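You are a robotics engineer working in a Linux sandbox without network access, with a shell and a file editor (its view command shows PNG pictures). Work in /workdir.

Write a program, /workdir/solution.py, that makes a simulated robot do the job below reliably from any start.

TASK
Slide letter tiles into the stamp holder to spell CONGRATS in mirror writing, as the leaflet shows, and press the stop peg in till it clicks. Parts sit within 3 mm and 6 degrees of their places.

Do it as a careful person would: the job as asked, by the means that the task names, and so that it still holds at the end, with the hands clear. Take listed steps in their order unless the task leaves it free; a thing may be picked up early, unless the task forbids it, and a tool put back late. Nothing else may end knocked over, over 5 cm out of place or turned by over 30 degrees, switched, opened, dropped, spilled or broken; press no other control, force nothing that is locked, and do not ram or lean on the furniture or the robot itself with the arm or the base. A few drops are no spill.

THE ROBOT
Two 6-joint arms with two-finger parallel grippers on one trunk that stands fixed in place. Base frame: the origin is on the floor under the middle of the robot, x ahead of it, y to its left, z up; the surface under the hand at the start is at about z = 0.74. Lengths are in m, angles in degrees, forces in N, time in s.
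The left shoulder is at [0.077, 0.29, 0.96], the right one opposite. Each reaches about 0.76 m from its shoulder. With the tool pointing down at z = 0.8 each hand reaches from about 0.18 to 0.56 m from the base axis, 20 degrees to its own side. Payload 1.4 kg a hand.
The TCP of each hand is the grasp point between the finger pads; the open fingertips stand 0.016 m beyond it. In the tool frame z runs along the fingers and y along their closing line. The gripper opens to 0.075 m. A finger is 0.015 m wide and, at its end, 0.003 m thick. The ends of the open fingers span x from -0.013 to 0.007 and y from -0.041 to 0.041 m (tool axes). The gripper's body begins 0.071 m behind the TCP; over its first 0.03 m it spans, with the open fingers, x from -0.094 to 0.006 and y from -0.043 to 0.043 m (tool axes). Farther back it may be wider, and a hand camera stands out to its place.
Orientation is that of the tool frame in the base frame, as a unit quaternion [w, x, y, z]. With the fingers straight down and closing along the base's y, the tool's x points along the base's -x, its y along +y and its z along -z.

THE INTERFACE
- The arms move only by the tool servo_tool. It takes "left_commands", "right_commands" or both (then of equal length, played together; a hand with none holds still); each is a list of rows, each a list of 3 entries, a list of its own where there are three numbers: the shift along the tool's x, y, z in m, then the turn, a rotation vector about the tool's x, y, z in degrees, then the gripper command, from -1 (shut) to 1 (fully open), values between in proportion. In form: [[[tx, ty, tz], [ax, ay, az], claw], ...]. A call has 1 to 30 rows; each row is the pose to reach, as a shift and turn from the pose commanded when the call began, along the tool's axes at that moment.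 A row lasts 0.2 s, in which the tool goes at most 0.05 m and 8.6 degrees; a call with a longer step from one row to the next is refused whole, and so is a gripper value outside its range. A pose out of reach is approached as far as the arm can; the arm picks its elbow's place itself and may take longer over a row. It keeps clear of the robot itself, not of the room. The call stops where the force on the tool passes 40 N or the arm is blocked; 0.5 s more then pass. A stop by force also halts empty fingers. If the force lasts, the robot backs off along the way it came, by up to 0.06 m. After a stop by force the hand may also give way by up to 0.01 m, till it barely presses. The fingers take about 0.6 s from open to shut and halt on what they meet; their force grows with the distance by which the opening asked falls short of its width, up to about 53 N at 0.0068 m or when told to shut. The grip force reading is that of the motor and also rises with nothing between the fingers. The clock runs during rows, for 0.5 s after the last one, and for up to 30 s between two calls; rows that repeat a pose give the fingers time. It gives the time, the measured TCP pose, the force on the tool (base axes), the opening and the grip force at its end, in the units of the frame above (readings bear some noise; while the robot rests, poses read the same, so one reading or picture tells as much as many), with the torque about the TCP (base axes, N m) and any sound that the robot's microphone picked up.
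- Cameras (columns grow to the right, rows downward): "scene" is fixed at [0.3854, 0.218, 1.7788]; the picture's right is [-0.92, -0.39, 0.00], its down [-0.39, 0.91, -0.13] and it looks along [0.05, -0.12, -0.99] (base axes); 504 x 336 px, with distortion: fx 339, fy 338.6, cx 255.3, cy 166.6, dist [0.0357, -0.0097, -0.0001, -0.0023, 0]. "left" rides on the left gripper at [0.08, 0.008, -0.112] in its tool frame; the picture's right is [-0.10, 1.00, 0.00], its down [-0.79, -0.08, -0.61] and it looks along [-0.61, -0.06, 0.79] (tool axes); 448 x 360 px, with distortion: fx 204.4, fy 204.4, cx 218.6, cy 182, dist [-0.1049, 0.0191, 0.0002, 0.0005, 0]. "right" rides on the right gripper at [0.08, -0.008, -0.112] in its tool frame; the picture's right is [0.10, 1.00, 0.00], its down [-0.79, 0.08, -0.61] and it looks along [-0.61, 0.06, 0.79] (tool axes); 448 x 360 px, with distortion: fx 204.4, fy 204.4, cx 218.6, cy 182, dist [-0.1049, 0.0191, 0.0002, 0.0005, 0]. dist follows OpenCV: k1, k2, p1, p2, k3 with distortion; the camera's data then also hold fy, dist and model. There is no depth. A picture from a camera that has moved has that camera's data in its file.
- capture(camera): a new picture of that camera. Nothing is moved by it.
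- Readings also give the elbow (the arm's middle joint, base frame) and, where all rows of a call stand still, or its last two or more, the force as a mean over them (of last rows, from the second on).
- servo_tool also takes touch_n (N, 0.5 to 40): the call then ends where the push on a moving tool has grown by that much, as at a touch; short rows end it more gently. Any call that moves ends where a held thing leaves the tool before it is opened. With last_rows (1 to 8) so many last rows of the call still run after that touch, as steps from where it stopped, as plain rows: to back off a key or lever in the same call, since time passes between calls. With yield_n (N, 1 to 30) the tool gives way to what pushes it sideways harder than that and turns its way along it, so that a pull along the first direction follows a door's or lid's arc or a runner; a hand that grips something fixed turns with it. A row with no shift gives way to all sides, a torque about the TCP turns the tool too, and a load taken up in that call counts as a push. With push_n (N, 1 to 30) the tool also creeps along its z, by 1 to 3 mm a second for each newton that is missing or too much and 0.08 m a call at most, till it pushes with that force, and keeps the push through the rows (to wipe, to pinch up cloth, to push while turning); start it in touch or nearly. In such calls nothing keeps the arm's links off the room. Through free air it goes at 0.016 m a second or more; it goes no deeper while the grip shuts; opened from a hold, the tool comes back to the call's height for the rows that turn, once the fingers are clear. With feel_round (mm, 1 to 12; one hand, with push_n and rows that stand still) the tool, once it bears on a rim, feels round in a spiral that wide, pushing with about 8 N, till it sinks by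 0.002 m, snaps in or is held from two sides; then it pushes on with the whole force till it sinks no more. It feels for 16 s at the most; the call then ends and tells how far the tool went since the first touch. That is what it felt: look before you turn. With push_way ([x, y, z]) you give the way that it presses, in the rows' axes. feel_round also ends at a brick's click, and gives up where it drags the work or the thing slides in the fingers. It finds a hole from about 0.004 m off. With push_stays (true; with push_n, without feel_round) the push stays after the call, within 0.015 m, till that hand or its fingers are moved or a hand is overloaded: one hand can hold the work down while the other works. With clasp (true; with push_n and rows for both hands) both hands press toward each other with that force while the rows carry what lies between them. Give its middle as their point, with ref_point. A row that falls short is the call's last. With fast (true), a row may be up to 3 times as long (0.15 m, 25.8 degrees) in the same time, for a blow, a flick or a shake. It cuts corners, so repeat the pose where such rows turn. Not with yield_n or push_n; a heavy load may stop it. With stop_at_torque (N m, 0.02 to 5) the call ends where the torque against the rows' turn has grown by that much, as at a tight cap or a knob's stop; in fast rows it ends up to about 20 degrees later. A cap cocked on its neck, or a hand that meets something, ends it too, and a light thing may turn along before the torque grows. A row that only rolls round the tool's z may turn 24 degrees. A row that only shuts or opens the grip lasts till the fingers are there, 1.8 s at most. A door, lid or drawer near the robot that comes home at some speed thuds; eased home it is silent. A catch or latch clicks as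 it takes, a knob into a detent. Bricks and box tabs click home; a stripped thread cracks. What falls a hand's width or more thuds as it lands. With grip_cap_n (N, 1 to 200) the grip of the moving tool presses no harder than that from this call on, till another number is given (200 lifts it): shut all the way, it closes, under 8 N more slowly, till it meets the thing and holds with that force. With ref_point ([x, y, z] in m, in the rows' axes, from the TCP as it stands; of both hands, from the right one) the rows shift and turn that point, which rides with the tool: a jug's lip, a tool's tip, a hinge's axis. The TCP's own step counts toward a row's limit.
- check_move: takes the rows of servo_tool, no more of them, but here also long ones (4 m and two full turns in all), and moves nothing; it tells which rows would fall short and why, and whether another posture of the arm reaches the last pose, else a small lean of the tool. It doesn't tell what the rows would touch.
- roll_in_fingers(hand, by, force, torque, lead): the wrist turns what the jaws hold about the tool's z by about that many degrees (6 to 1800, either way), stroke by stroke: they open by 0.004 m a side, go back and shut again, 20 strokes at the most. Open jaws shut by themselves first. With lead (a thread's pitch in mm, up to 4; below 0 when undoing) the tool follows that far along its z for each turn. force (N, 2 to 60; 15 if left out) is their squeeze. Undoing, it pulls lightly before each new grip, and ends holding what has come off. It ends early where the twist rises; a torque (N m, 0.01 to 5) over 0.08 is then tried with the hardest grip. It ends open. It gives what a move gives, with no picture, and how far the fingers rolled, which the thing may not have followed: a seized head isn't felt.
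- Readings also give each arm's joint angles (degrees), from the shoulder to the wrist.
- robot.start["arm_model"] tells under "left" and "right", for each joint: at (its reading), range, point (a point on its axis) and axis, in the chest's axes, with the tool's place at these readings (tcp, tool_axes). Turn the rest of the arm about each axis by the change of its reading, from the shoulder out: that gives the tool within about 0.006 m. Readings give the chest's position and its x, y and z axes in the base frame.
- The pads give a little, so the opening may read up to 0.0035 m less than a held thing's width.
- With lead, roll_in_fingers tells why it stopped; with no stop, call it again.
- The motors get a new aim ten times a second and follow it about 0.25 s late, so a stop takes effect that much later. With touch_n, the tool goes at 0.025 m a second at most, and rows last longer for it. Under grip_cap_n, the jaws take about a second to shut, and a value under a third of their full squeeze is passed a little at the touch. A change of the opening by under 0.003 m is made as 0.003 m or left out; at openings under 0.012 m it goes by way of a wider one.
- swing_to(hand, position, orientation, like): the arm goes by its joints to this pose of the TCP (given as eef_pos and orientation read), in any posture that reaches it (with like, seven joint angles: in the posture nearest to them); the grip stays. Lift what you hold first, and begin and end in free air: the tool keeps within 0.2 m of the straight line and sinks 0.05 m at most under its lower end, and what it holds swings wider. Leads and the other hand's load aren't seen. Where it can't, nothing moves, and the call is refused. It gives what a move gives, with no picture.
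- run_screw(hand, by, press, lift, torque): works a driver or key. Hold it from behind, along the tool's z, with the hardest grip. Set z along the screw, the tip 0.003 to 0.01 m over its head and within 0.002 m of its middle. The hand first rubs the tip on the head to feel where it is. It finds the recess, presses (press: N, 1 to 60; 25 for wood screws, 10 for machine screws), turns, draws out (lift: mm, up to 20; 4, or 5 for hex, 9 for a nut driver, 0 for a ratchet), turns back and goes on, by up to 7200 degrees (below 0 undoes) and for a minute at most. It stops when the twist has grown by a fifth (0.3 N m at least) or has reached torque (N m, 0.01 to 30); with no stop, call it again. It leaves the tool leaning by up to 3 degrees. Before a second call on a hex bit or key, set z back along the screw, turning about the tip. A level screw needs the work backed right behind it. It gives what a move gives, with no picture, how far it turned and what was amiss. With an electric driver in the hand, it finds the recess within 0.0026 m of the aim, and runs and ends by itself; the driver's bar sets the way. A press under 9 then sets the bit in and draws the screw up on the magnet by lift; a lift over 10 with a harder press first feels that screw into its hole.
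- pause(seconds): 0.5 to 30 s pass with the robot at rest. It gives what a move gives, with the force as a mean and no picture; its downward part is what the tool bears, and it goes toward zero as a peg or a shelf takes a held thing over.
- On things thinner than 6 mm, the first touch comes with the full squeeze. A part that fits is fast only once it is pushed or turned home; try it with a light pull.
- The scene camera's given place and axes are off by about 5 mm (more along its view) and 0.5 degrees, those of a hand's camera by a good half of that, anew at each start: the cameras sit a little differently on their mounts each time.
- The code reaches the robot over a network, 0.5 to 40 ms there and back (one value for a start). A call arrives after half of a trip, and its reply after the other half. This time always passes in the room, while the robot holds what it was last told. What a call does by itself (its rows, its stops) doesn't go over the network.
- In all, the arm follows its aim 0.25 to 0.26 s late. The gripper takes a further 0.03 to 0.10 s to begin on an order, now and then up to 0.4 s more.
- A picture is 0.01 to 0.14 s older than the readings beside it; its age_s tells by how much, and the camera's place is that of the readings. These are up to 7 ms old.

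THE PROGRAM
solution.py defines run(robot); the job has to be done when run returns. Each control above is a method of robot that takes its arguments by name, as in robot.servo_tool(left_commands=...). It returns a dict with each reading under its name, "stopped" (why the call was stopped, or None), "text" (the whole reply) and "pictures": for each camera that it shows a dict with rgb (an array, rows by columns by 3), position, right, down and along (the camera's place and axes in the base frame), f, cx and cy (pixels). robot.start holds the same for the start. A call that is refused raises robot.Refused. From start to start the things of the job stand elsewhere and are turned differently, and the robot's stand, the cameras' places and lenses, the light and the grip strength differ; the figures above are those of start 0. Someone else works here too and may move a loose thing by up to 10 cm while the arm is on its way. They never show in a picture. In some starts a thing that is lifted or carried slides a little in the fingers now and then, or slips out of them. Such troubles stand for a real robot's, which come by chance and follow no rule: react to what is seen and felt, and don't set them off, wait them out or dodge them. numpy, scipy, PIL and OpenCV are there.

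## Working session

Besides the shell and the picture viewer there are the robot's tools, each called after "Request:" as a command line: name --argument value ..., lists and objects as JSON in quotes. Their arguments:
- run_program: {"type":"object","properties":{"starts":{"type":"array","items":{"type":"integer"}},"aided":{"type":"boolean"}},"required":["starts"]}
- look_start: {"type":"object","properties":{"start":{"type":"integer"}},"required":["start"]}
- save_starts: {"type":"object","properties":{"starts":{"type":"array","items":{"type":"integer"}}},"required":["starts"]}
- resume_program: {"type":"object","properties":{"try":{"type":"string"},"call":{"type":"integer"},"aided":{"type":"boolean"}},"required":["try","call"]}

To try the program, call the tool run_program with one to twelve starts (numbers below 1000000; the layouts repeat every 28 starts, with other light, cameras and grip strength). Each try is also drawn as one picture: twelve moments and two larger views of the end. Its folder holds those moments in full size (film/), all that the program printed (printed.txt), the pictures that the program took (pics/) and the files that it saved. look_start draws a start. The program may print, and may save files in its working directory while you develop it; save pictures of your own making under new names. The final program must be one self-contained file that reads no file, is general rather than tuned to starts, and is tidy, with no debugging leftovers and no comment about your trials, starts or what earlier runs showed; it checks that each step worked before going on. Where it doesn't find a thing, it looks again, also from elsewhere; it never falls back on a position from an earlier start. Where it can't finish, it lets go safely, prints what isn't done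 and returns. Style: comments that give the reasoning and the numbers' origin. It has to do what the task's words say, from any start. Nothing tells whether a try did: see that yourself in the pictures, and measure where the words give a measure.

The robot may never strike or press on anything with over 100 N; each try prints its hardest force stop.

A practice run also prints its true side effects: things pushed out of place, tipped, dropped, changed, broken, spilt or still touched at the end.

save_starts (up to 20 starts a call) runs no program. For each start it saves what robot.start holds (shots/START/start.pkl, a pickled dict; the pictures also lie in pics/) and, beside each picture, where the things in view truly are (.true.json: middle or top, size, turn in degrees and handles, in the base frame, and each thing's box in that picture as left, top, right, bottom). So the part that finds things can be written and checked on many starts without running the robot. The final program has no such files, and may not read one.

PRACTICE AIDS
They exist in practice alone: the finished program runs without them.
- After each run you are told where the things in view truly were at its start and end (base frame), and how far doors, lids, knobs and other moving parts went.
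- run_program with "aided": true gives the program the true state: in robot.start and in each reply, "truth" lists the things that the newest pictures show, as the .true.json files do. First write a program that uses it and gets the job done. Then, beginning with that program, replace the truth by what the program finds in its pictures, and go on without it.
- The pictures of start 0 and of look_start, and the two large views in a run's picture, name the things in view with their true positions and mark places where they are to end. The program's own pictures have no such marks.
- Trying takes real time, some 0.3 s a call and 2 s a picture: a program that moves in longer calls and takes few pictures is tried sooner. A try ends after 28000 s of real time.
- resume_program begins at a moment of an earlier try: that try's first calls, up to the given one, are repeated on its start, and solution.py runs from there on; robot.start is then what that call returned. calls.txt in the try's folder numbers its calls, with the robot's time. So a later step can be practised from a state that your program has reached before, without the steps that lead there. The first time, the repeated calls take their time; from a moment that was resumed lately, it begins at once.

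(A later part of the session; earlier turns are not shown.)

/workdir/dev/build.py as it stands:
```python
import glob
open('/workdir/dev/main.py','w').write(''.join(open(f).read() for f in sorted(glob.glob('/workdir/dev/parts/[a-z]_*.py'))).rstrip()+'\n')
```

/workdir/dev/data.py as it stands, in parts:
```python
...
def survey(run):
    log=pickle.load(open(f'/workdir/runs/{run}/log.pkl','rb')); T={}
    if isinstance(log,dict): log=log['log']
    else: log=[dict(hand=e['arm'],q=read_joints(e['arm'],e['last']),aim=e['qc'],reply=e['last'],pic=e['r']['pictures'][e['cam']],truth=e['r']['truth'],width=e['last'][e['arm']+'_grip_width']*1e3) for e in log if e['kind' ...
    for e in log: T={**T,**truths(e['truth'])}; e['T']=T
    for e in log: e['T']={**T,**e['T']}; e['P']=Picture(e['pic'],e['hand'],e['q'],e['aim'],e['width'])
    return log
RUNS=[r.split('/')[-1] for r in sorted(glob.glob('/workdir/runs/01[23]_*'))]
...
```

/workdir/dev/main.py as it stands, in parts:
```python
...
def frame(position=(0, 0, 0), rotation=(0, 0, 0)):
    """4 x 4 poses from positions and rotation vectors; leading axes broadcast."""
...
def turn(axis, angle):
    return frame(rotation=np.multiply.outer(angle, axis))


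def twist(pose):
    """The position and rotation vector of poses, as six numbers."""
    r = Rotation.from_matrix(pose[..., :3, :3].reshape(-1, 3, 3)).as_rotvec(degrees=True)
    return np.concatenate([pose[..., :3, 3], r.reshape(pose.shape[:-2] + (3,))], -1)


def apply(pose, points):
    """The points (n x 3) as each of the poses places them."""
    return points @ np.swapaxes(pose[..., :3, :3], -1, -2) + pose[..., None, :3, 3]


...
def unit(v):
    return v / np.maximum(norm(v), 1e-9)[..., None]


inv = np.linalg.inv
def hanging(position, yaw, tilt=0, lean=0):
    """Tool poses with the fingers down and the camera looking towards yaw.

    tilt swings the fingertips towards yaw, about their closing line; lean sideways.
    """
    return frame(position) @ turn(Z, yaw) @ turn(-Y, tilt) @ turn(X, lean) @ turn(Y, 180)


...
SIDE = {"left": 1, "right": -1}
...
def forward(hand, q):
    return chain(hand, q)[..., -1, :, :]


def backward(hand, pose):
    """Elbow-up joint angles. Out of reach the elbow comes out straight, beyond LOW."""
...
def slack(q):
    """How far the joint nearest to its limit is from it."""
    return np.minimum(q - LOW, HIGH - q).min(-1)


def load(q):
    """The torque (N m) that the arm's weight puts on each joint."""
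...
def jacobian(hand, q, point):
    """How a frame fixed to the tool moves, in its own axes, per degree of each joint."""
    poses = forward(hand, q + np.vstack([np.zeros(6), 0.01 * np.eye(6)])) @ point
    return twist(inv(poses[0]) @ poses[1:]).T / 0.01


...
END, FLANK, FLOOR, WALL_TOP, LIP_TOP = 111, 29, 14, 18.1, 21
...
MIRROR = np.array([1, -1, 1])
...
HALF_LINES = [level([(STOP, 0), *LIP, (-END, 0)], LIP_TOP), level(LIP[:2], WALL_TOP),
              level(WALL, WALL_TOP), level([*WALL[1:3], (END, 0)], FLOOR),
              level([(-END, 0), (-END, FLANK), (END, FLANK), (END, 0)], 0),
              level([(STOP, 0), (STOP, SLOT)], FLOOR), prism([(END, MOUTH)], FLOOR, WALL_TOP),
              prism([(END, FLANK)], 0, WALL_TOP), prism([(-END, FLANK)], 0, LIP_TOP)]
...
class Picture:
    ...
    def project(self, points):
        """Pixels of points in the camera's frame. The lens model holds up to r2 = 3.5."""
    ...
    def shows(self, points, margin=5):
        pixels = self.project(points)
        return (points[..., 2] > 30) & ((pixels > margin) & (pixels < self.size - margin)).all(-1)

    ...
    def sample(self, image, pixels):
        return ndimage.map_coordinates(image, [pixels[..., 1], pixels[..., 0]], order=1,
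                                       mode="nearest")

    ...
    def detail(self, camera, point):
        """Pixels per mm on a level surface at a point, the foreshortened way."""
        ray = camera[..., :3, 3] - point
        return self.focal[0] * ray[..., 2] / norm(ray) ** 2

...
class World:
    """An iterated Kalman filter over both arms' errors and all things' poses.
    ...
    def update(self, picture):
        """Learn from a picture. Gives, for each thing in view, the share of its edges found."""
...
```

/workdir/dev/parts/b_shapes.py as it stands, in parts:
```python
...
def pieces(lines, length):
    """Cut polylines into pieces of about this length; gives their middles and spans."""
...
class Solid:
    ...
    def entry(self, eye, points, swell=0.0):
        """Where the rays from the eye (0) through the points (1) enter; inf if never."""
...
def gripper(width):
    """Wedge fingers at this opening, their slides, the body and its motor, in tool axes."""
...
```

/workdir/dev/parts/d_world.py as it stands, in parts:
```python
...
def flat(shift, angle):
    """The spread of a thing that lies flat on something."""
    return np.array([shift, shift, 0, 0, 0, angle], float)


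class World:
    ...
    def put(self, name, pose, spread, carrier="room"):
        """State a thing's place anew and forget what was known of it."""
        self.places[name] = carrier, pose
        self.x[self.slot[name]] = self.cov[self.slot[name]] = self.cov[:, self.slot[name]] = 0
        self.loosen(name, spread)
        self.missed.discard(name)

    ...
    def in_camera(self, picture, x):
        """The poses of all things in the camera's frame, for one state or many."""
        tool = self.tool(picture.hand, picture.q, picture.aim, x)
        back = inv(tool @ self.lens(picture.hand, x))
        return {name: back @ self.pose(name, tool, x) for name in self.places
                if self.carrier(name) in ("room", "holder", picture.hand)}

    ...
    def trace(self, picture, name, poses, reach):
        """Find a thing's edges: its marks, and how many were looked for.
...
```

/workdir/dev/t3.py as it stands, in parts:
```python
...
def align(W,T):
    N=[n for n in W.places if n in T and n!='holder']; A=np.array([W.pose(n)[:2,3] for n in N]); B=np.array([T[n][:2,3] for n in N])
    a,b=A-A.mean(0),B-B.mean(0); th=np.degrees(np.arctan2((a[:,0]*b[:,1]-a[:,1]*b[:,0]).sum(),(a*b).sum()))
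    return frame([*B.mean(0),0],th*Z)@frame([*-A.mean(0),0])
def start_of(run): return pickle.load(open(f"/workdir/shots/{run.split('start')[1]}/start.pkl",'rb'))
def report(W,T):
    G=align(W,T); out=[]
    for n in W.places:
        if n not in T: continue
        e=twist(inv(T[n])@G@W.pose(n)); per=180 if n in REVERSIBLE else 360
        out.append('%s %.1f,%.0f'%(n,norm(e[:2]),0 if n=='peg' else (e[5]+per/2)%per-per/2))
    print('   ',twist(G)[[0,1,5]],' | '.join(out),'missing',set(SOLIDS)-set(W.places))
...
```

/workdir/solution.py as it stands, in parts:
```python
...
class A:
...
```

View /workdir/dev/m.png

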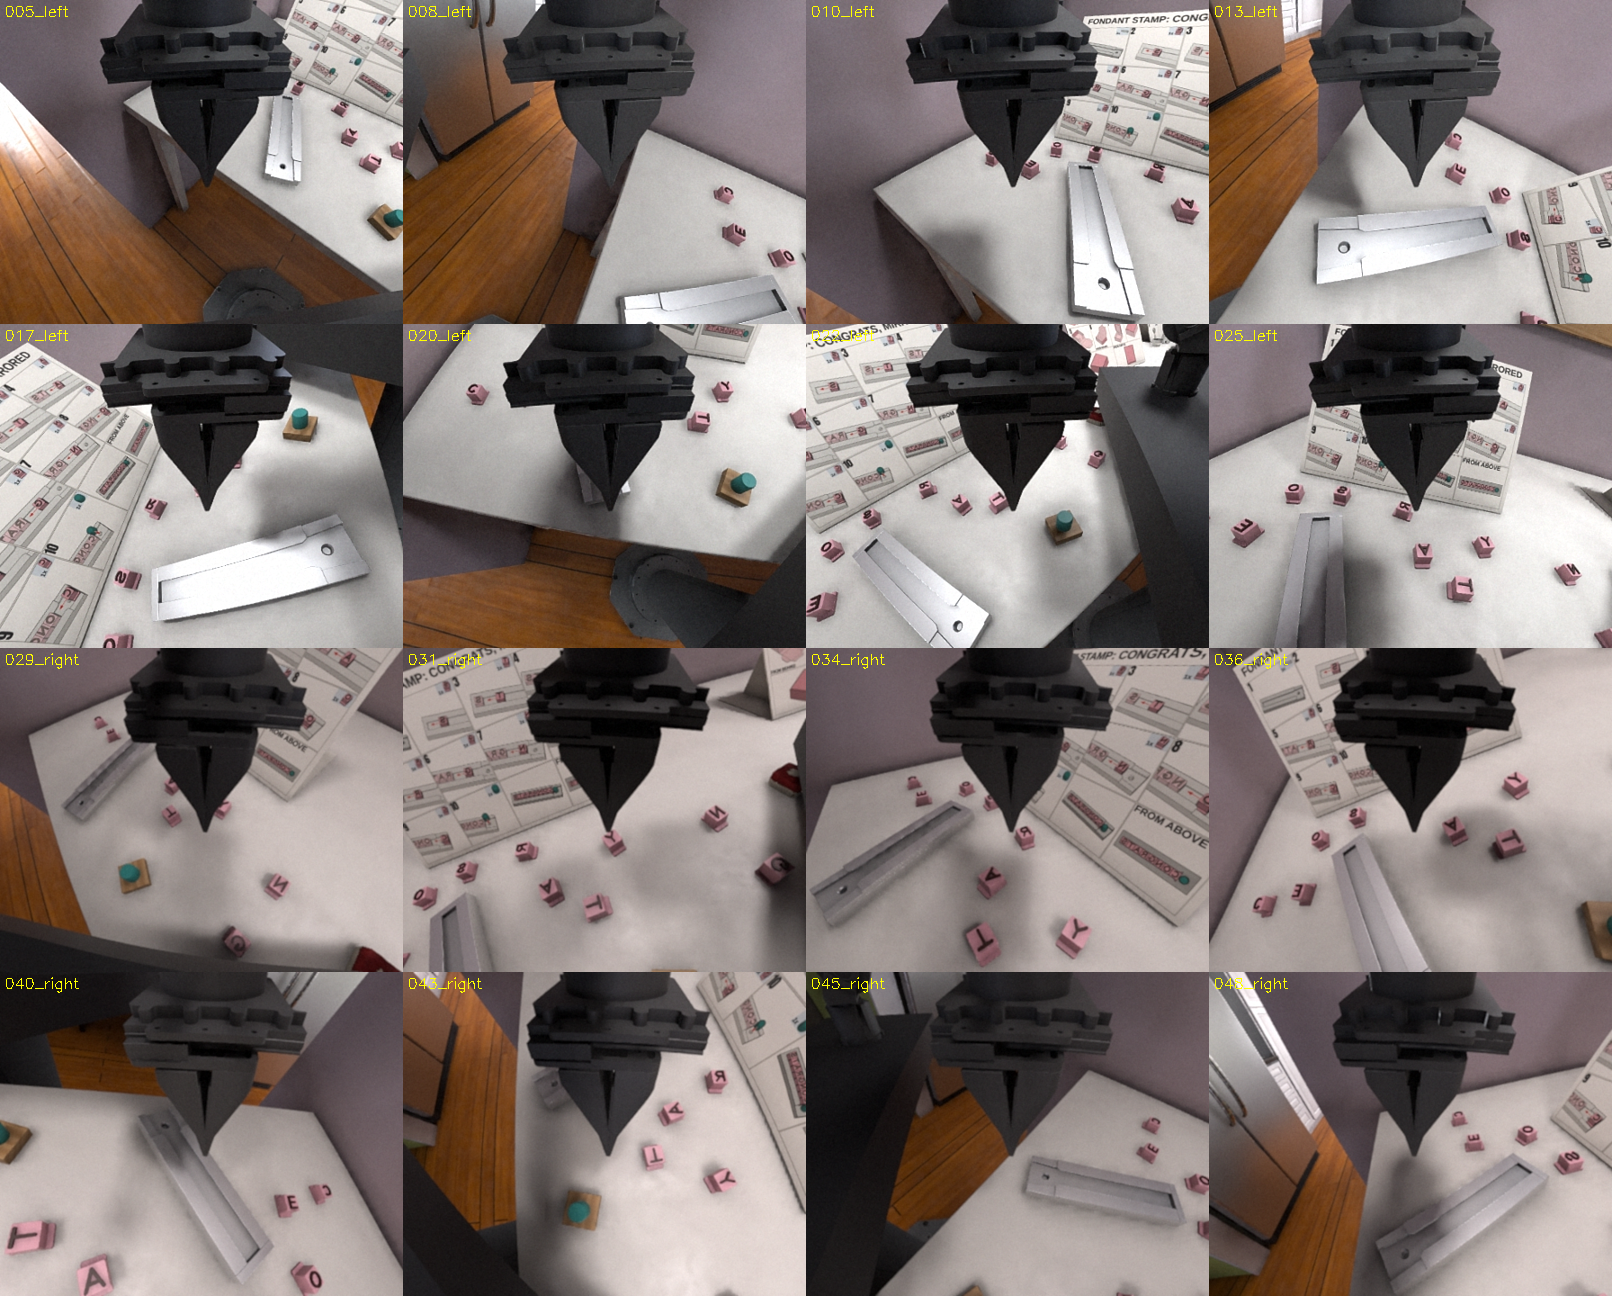

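```bash
cd /workdir; cat > dev/t7.py <<'EOF'
from data import *
from t3 import align,start_of,report
def holder_guesses(self,pictures):
    cell=2
    spots=np.moveaxis(np.mgrid[60:860:cell,-560:560:cell,LIP_TOP:LIP_TOP+1][...,0],0,-1).astype(float)
    edges,cover=0,0
    for picture in pictures:
        camera=self.camera(picture)
        points=apply(inv(camera),spots)
        seen=picture.shows(points)&(picture.detail(camera,spots)>0.25)
        lens=self.lens(picture.hand)
        seen[seen]=picture.gripper.entry(lens[:3,3],apply(lens,points[seen]),5)>1
        top=np.log(picture.sample(picture.light,picture.project(points))+12)
        dx,dy=np.gradient(top)
        slope=(dx+1j*dy)**2
        edges=edges+seen*slope/(np.abs(slope)+0.03**2); cover=cover+seen
    edges=ndimage.gaussian_filter(edges/(cover+2),1)
    points,spans=pieces([line*m for line in HALF_LINES[:3:2] for m in (1,MIRROR)],2)
    best=[]
    E=np.stack([edges.real,edges.imag],-1).astype(np.float32)
    S=[]
    for yaw in np.arange(0,180,2.):
        t=np.zeros((121,121,2),np.float32)
        i,j=(apply(turn(Z,yaw),points)[:,:2]/cell+60.5).astype(int).T
        a=2*(np.arctan2(spans[:,1],spans[:,0])+np.radians(yaw+90))
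        t[i,j]=np.stack([np.cos(a),np.sin(a)],-1)
        S.append(cv2.matchTemplate(E,t,cv2.TM_CCORR)/len(points))
    S=np.array(S); top=S.max(0); out=[]
    for _ in range(4):
        i,j=np.unravel_index(top.argmax(),top.shape)
        out.append((top[i,j],frame(spots[i+60,j+60]*(1,1,0),2*S[:,i,j].argmax()*Z)))
        top[max(i-20,0):i+20,max(j-20,0):j+20]=-1
    return out,edges
ims=[]
for run in sys.argv[1:] or RUNS:
    log=survey(run); W=World(start_of(run))
    for e in log: W.update(e['P'])
    T=log[-1]['T']; G=align(W,T); t0=time.time()
    out,edges=holder_guesses(W,[e['P'] for e in log])
    print(run,round(time.time()-t0,1),' | '.join('%.3f %s'%(s,twist(inv(T['holder'])@G@p)[[0,1,5]].round(0)) for s,p in out))
    ims.append(cv2.cvtColor(np.stack([np.angle(edges)%(2*np.pi)*28.6,np.full(edges.shape,255),np.clip(np.abs(edges)*600,0,255)],-1).astype(np.uint8)[::-1,::-1].copy(),cv2.COLOR_HSV2BGR))
cv2.imwrite('dev/m.png',np.vstack([np.hstack(ims[i:i+3]) for i in (0,3)]))
EOF
python dev/t7.py
```

```text
012_start1 1.8 0.294 [  1.  -1. 179.] | 0.222 [-53.   0. 179.] | 0.201 [  41.  -19. -179.] | 0.163 [  82.    1. -179.]
012_start4 1.8 0.313 [  4.  -2. 179.] | 0.235 [-37. -19. 179.] | 0.216 [ 45. -19. 179.] | 0.200 [-74.  -0. 179.]
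012_start7 1.9 0.226 [ -3.   3. 179.] | 0.186 [-52.   4. 179.] | 0.185 [ 12. -37. 179.] | 0.176 [  98. -322.   67.]
012_start8 1.8 0.319 [-1. -0.  1.] | 0.205 [-46.  -1.  -1.] | 0.201 [44. -0.  1.] | 0.168 [-179.  135. -111.]
013_start10 1.7 0.263 [  -2.   -0. -180.] | 0.195 [  45.    1. -180.] | 0.179 [ -51.   -0. -180.] | 0.153 [-262.  207.   76.]
013_start13 1.7 0.275 [  -3.   -0. -180.] | 0.197 [ -57.   -0. -180.] | 0.190 [  58.   -1. -180.] | 0.166 [-334.  170.   94.]
013_start16 1.8 0.313 [ 11. -17. 179.] | 0.267 [-38.   1. 179.] | 0.204 [ 64. -17. 179.] | 0.174 [-88.   1. 179.]
013_start18 1.7 0.284 [  0.  -1. 180.] | 0.221 [-47.  -0. 180.] | 0.187 [ 50.  -1. 180.] | 0.178 [110. 305. 166.]
013_start20 1.7 0.291 [  12.   -0. -179.] | 0.255 [ -40.   -1. -179.] | 0.176 [  51.  -18. -179.] | 0.167 [ -90.   -2. -179.]
013_start22 1.7 0.275 [-0.  0. -1.] | 0.190 [-289. -323.   -3.] | 0.181 [-37.  59.  -1.] | 0.177 [-58.   0.  -1.]
```

View /workdir/dev/m.png

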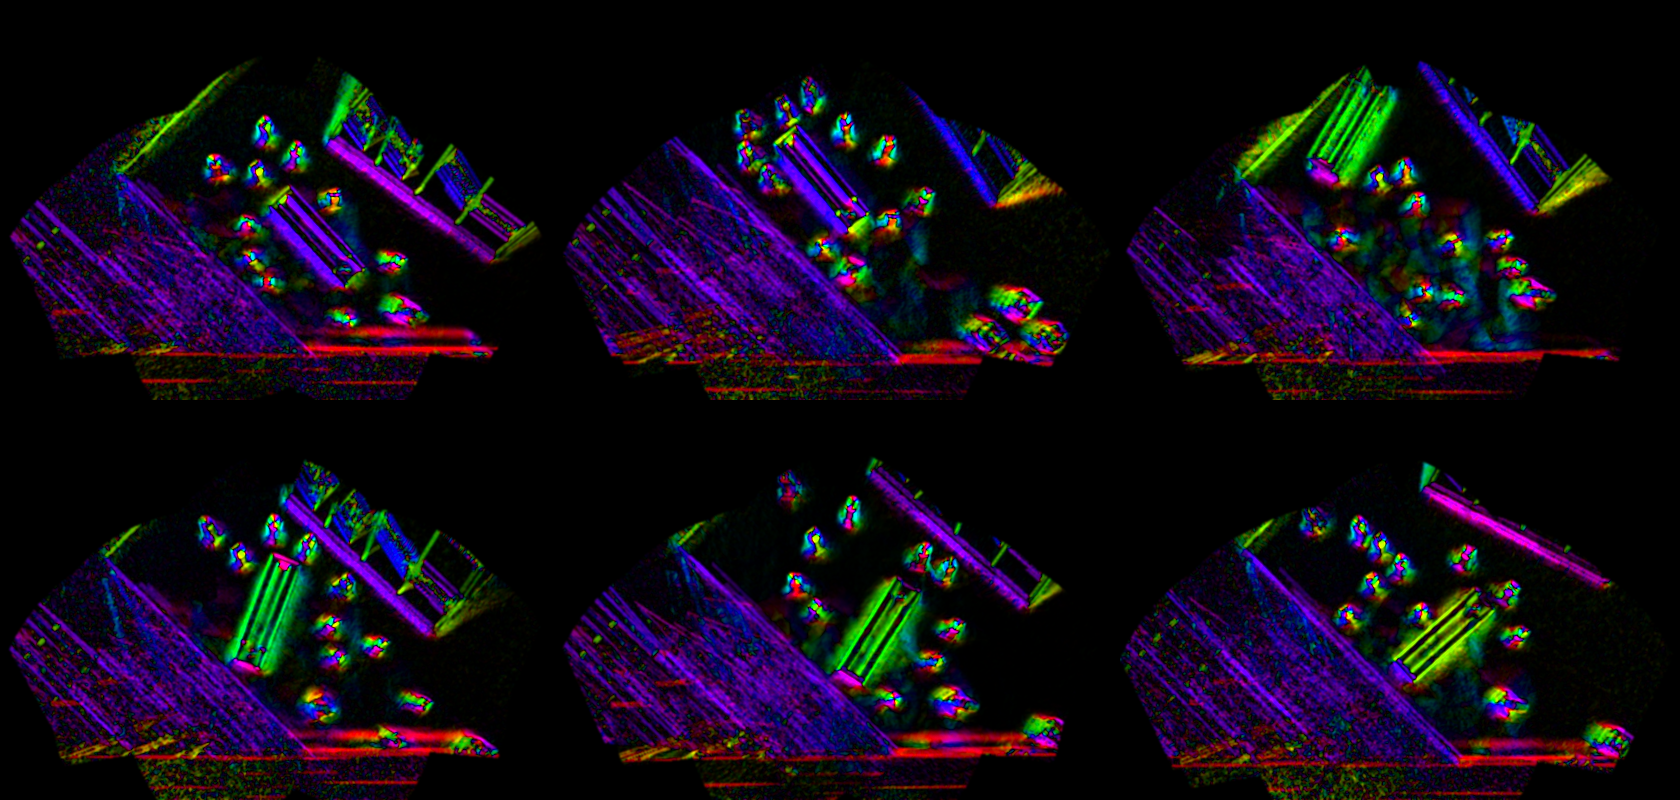

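```bash
cd /workdir; python - <<'EOF'
s=open('dev/parts/d_world.py').read().rstrip()+'\n'
s+='''
    def edge_map(self, pictures, spots):
        """Edges at level spots, averaged over the pictures; the phase is twice their angle."""
        edges, cover = 0, 2
        for picture in pictures:
            camera, lens = self.camera(picture), self.lens(picture.hand)
            points = apply(inv(camera), spots)
            seen = picture.shows(points) & (picture.detail(camera, spots) > 0.25)
            seen[seen] = picture.gripper.entry(lens[:3, 3], apply(lens, points[seen]), 5) > 1
            dx, dy = np.gradient(np.log(picture.sample(picture.light, picture.project(points)) + 12))
            slope = (dx + 1j * dy) ** 2
            edges, cover = edges + seen * slope / (np.abs(slope) + 0.03**2), cover + seen
        # What lies at another height smears out, and is taken off with the wider blur.
        return ndimage.gaussian_filter(edges / cover, 0.8) - ndimage.gaussian_filter(edges / cover, 4)

    def find_holder(self, pictures):
        """Put the holder where its edges suit the pictures best; gives the share found."""
        cell, half = 2, 60
        spots = np.moveaxis(np.mgrid[0:900:cell, -600:600:cell, 20:21][..., 0], 0, -1) + 0.0
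        edges = self.edge_map(pictures, spots).astype(np.complex64)[..., None].view(np.float32)
        points, spans = pieces([line * m for line in HALF_LINES[:3:2] for m in (1, MIRROR)], cell)
        best, yaws = np.full(np.subtract(edges.shape[:2], 2 * half), -np.inf), 0
        for yaw in range(0, 360, 2):
            pattern = np.zeros((2 * half + 1, 2 * half + 1, 1), np.complex64)
            i, j = np.round(apply(turn(Z, yaw), points)[:, :2] / cell + half).astype(int).T
            # The few cross edges count thrice: they tell it from the table's long ones.
            across = unit(spans)[:, :2] @ (1j, -1)
            pattern[i, j, 0] = across**2 * np.exp(2j * np.radians(yaw)) * (1 + 2 * across.real**2)
            score = cv2.matchTemplate(edges, pattern.view(np.float32), cv2.TM_CCORR)
            best, yaws = np.maximum(best, score), np.where(score > best, yaw, yaws)
        tried = []
        for _ in range(5):
            i, j = np.unravel_index(best.argmax(), best.shape)
            best[max(i - 5, 0):i + 6, max(j - 5, 0):j + 6] = -np.inf
            for yaw in yaws[i, j] + np.array([0, 180]):
                pose = frame(spots[i + half, j + half] * (1, 1, 0), yaw * Z)
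                self.put("holder", pose, flat(4, 2))
                traces = [self.trace(p, "holder", self.in_camera(p, self.x), 3) for p in pictures
                          if p.detail(self.camera(p), pose[:3, 3]) > 0.25]
                found = sum(len(marks[0]) for marks, sought in traces if sought)
                tried.append((found / (50 + sum(sought for _, sought in traces)), pose))
        share, pose = max(tried, key=lambda t: t[0])
        self.put("holder", pose, flat(4, 2))
        self.tried = tried
        return share
'''
open('dev/parts/d_world.py','w').write(s)
EOF
cat > dev/t7.py <<'EOF'
from data import *
from t3 import align,start_of,report
for run in sys.argv[1:] or RUNS:
    log=survey(run); W=World(start_of(run))
    for e in log: W.update(e['P'])
    T=log[-1]['T']; G=align(W,T); t0=time.time()
    W.find_holder([e['P'] for e in log])
    print(run,round(time.time()-t0,1),' | '.join('%.2f %d,%d,%d'%(s,*twist(inv(T['holder'])@G@p)[[0,1,5]]) for s,p in W.tried))
    print('   ',[round(W.update(e['P']).get('holder',0),2) for e in log]); report(W,T); print('    holder',twist(inv(T['holder'])@align(W,T)@W.pose('holder')))
EOF
python dev/t7.py
```

```text
012_start1 3.5 0.83 0,0,0 | 0.66 0,0,179 | 0.60 -38,0,179 | 0.55 -38,0,0 | 0.60 -20,0,179 | 0.62 -20,0,0 | 0.59 37,0,0 | 0.49 37,0,179 | 0.65 15,0,0 | 0.57 15,0,179
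    [0.92, 1.0, 0.83, 0.94, 0.77, 0.72, 0.8, 0.93, 0.88, 0.96, 0.92, 0.89, 1.0, 0.84, 0.81, 0.82]
    [-6.21 -2.24  0.06] T 0.5,-0 | C 0.5,1 | A 0.6,-0 | E 1.3,0 | G 1.1,1 | N 0.5,-0 | S 0.6,0 | O 1.2,-0 | R 0.7,0 | peg 1.2,0 | Y 1.8,0 | holder 0.6,-0 missing set()
    holder [ 0.55 -0.17  0.    0.    0.   -0.02]
012_start4 3.6 0.76 -2,0,0 | 0.64 -2,0,179 | 0.65 -41,0,179 | 0.53 -41,0,0 | 0.64 -18,0,179 | 0.61 -18,0,0 | 0.57 12,0,179 | 0.59 12,0,0 | 0.52 39,0,0 | 0.48 39,0,179
    [0, 0.78, 0.76, 0.84, 0.74, 0, 0.78, 0.91, 0, 0.92, 0.88, 0.78, 0.9, 0, 0.71, 0.76]
    [ 4.3   1.55 -0.03] C 0.9,1 | peg 1.5,0 | R 0.6,-0 | N 1.2,-0 | O 1.6,1 | T 1.1,1 | A 1.1,-0 | Y 1.0,1 | E 1.3,0 | holder 0.7,-1 missing {'S', 'G'}
    holder [ 0.05 -0.72  0.    0.    0.   -0.55]
012_start7 3.5 0.78 0,4,-1 | 0.70 0,4,178 | 0.61 -38,4,178 | 0.58 -38,4,-1 | 0.65 -20,4,-1 | 0.64 -20,4,178 | 0.56 -53,5,178 | 0.54 -53,5,-1 | 0.69 14,4,-1 | 0.66 14,4,178
    [0, 0.84, 0.88, 0.81, 0, 0.95, 0, 0.79, 0, 0, 0, 0.86, 0.91, 0, 0, 0.88]
    [ 3.48 -0.63 -0.26] R 1.2,-0 | C 0.4,-1 | G 1.2,1 | E 1.5,0 | A 0.8,-0 | S 1.2,0 | T 0.9,0 | O 1.2,1 | N 0.3,-0 | Y 1.5,0 | peg 0.6,0 | holder 1.3,-0 missing set()
    holder [-0.63  1.1   0.    0.    0.   -0.12]
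012_start8 3.5 0.78 -2,-1,0 | 0.64 -2,-1,-179 | 0.64 -41,0,178 | 0.58 -41,0,-1 | 0.60 9,0,-179 | 0.69 9,0,0 | 0.66 -19,-1,-179 | 0.63 -19,-1,0 | 0.60 37,0,0 | 0.52 37,0,-179
    [0.93, 0.98, 0.81, 0.94, 0.92, 0, 0.95, 0.97, 0.91, 0.8, 0.88, 0.81, 0.8, 0.94, 0.86, 0.82]
    [-6.19 -0.77 -0.15] T 0.4,-1 | E 0.8,0 | A 0.3,-0 | O 1.2,1 | C 1.8,0 | R 0.8,1 | S 0.6,1 | peg 0.8,0 | Y 1.0,-1 | N 1.7,-0 | holder 0.6,-0 missing {'G'}
    holder [ 0.43 -0.42  0.    0.    0.   -0.13]
013_start10 3.6 0.81 -1,0,0 | 0.65 -1,0,-179 | 0.65 -39,0,-179 | 0.60 -39,0,0 | 0.70 -16,0,0 | 0.63 -16,0,-179 | 0.60 36,0,0 | 0.50 36,0,-179 | 0.72 11,1,0 | 0.60 11,1,-179
    [0.83, 0, 0.87, 0.68, 0.88, 0.85, 0.86, 0.73, 0.94, 0.92, 0.86, 0.99, 0.85, 0.73, 0.82, 1.0]
    [-0.63 -0.23 -0.77] T 0.8,0 | G 1.2,-0 | E 1.6,0 | C 1.1,1 | S 1.0,-0 | O 1.2,0 | A 1.2,0 | Y 1.3,-0 | peg 1.7,0 | N 1.4,-1 | holder 0.7,0 missing {'R'}
    holder [-0.7   0.05  0.    0.    0.    0.16]
013_start13 3.6 0.84 -1,-1,0 | 0.65 -1,-1,-179 | 0.67 -38,0,-179 | 0.61 -38,0,0 | 0.70 -16,-1,0 | 0.64 -16,-1,-179 | 0.63 36,0,0 | 0.51 36,0,-179 | 0.57 15,0,-179 | 0.70 15,0,0
    [0, 0, 0.89, 0.88, 0.89, 0.97, 0.87, 0.95, 0.86, 0.76, 0.85, 0.98, 0.88, 0.66, 0.73, 1.0]
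    [10.02  1.79  0.21] A 0.8,1 | C 1.4,1 | O 0.4,0 | E 1.3,1 | G 0.8,1 | T 0.9,0 | Y 2.2,-1 | peg 1.8,0 | S 1.7,1 | N 1.6,-2 | holder 1.7,-0 missing {'R'}
    holder [-1.33 -1.04  0.    0.    0.   -0.01]
013_start16 3.6 0.81 -2,0,0 | 0.70 -2,0,179 | 0.70 -40,1,179 | 0.60 -40,1,0 | 0.69 -17,1,179 | 0.65 -17,1,0 | 0.64 12,1,179 | 0.65 12,1,0 | 0.59 37,0,0 | 0.55 37,0,179
    [0, 0.83, 0.89, 0.89, 0.88, 0, 0.92, 0.89, 0, 0.83, 0.85, 0.82, 0.96, 0, 0.81, 0.86]
    [ 0.42 -1.71  0.05] C 0.7,1 | T 0.6,-0 | R 0.3,-0 | N 1.0,-0 | A 0.9,0 | O 0.9,0 | Y 0.5,0 | peg 0.6,0 | E 0.9,-0 | holder 0.4,-0 missing {'S', 'G'}
    holder [ 0.33 -0.18  0.    0.    0.   -0.38]
013_start18 3.6 0.84 -2,0,0 | 0.70 -2,0,179 | 0.69 -40,0,179 | 0.55 -40,0,0 | 0.61 13,0,179 | 0.64 13,0,0 | 0.68 -16,0,179 | 0.64 -16,0,0 | 0.56 39,0,0 | 0.53 39,0,179
    [0.84, 0.93, 0.95, 0.8, 0.96, 0.85, 0.88, 0.95, 0.88, 0, 0.96, 0.99, 0.89, 0, 0.91, 0.99]
    [-3.45 -2.71  0.51] T 0.7,-0 | E 1.2,0 | A 0.7,-0 | N 0.1,0 | R 0.8,0 | peg 0.4,0 | Y 0.5,0 | G 1.4,-1 | holder 1.0,0 missing {'C', 'S', 'O'}
    holder [-0.73 -0.75  0.    0.    0.    0.34]
013_start20 3.6 0.84 -2,0,0 | 0.69 -2,0,-179 | 0.68 -39,0,-179 | 0.56 -39,0,0 | 0.59 11,0,-179 | 0.61 11,0,0 | 0.65 -25,-1,-179 | 0.57 -25,-1,0 | 0.48 39,0,0 | 0.46 39,0,-179
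    [0, 0.83, 0.8, 0.91, 0.88, 0.87, 0.85, 0.97, 0, 1.0, 0.94, 0.93, 0.87, 0, 0.81, 0.85]
    [-12.13   1.3   -0.35] A 0.5,-0 | C 0.4,0 | peg 0.8,0 | T 0.3,0 | O 0.9,1 | N 0.3,-1 | Y 0.5,0 | R 0.6,-0 | holder 0.7,0 missing {'S', 'E', 'G'}
    holder [-0.02 -0.65  0.    0.    0.    0.12]
013_start22 3.5 0.87 2,0,0 | 0.75 2,0,179 | 0.64 -35,0,179 | 0.62 -35,0,0 | 0.74 -15,0,0 | 0.70 -15,0,179 | 0.52 -66,0,179 | 0.54 -66,0,0 | 0.78 25,0,0 | 0.68 25,0,179
    [0, 0.93, 0.91, 0.9, 0, 0.99, 0, 0, 0, 0, 0, 0, 0.93, 0, 0, 0.95]
    [-5.55 -0.27 -0.5 ] C 1.1,-0 | O 0.9,0 | T 1.1,0 | G 0.4,-0 | N 0.7,0 | E 0.6,0 | R 0.8,-1 | S 1.1,-0 | Y 1.0,-1 | peg 0.8,0 | A 0.7,0 | holder 1.5,-0 missing set()
    holder [ 1.04  1.13  0.    0.    0.   -0.2 ]
```

```bash
cd /workdir; cat > dev/t8.py <<'EOF'
from data import *
R=[]
for i,run in enumerate(RUNS):
    log=pickle.load(open(f'runs/{run}/log.pkl','rb'))['log']; prev={}
    for e in log:
        h=e['hand']; p=prev.get(h,np.array([20.*SIDE[h],-15,85,80,0,0])); prev[h]=e['q']
        T=forward(h,e['q']); J=jacobian(h,e['q'],np.eye(4)); r=e['reply']
        w=np.r_[T[:3,:3].T@r[h+'_contact_force']*1e-3*57.3,T[:3,:3].T@r[h+'_wrist_torque']]
        R.append((i*2+(h=='left'),e['q']-p,e['aim']-e['q'],load(e['q']),J.T@w))
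k,d,l,g,t=map(np.array,zip(*R))
for j in range(6):
    m=np.abs(d[:,j])>3; s=np.sign(d[m,j]); A=np.c_[s,s*np.abs(g[m,j]),np.ones(m.sum()),g[m,j]]
    c=np.linalg.lstsq(A,l[m,j],rcond=None)[0]; r=l[m,j]-A@c
    per=[(np.mean((r*s)[k[m]==a]),np.mean(r[k[m]==a])) for a in range(20)]
    r2=r-np.array([per[a][0] for a in k[m]])*s-np.array([per[a][1] for a in k[m]])
    K=np.polyfit(l[:,j],t[:,j],1)
    print(j,'lag',c.round(3),'sd',r.std().round(2),'per-arm sd',np.std(per,0),'left',r2.std().round(2),'load',g[:,j].min().round(1),g[:,j].max().round(1),'K',K,np.std(t[:,j]-np.polyval(K,l[:,j])).round(2))
print(R and log[3]['reply']['text'])
for tilt in (0,20,30,35,40,45,50):
  print(tilt,[max(r for r in range(300,800,2) if slack(backward('left',hanging((60+r,300,22),yaw,tilt)))>0) for yaw in (0,20,45,70,90)])
EOF
python dev/t8.py
```

```text
0 lag [ 0.36  0.   -0.    0.  ] sd 0.14 per-arm sd [0.06 0.05] left 0.12 load 0.0 0.0 K [-0.67 -0.01] 0.27
1 lag [ 0.41  0.11 -0.17 -0.01] sd 0.16 per-arm sd [0.08 0.06] left 0.14 load 4.6 11.5 K [0.3  0.09] 0.34
2 lag [-0.45  0.29 -0.73  0.12] sd 0.23 per-arm sd [0.09 0.08] left 0.2 load 4.3 5.4 K [-1.34  0.09] 0.47
3 lag [ 0.75  0.21 -0.01 -0.11] sd 0.22 per-arm sd [0.11 0.08] left 0.18 load -0.5 0.5 K [0.73 0.41] 0.78
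4 lag [  0.75 123.86  -0.01 121.26] sd 0.12 per-arm sd [0.08 0.03] left 0.08 load -0.1 0.1 K [-0.04  0.01] 0.15
5 lag [   0.82 -102.45    0.01 -105.98] sd 0.15 per-arm sd [0.09 0.04] left 0.12 load -0.0 0.0 K [-0.02  0.  ] 0.11
time: 17.3
left_eef_pos: [0.3992, 0.0632, 0.8515]
left_orientation: [0.093, -0.495, 0.849, -0.161]
left_contact_force: [4.9, -1.1, 0.5]
left_mean force: [4.06, -1.41, -0.4]
left_wrist_torque: [0.08, 0.02, -0.04]
left_grip_width: 0.0
left_gripper_force: 38.6
left_joint angles: [28.7, 19.9, 0.0, 115.7, 22.9, 89.6, 89.2]
left_elbow: [0.156, 0.2469, 1.208]
right_eef_pos: [0.2911, -0.385, 1.1242]
right_orientation: [0.258, 0.175, 0.949, -0.05]
right_contact_force: [0.6, 0.5, -1.2]
right_mean force: [-0.39, 0.16, -1.4]
right_wrist_torque: [-0.02, -0.06, -0.05]
right_grip_width: 0.0749
right_gripper_force: 0.1
right_joint angles: [-19.8, -15.0, 0.0, 85.4, 79.1, 90.8, 0.8]
right_elbow: [0.015, -0.2839, 1.215]
left joints allow a turn about the tool's z of: [220.0, -20.0]
chest position: [0.0, -0.0001, 0.96]
chest axes: [[1.0, 0.0, 0.0], [0.0, 1.0, 0.0], [0.0, 0.0, 1.0]]
0 [488, 490, 500, 516, 530]
20 [574, 570, 562, 546, 532]
30 [616, 610, 590, 558, 526]
35 [636, 630, 604, 562, 524]
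40 [654, 648, 618, 568, 520]
45 [674, 664, 632, 572, 514]
50 [690, 680, 644, 576, 506]
```

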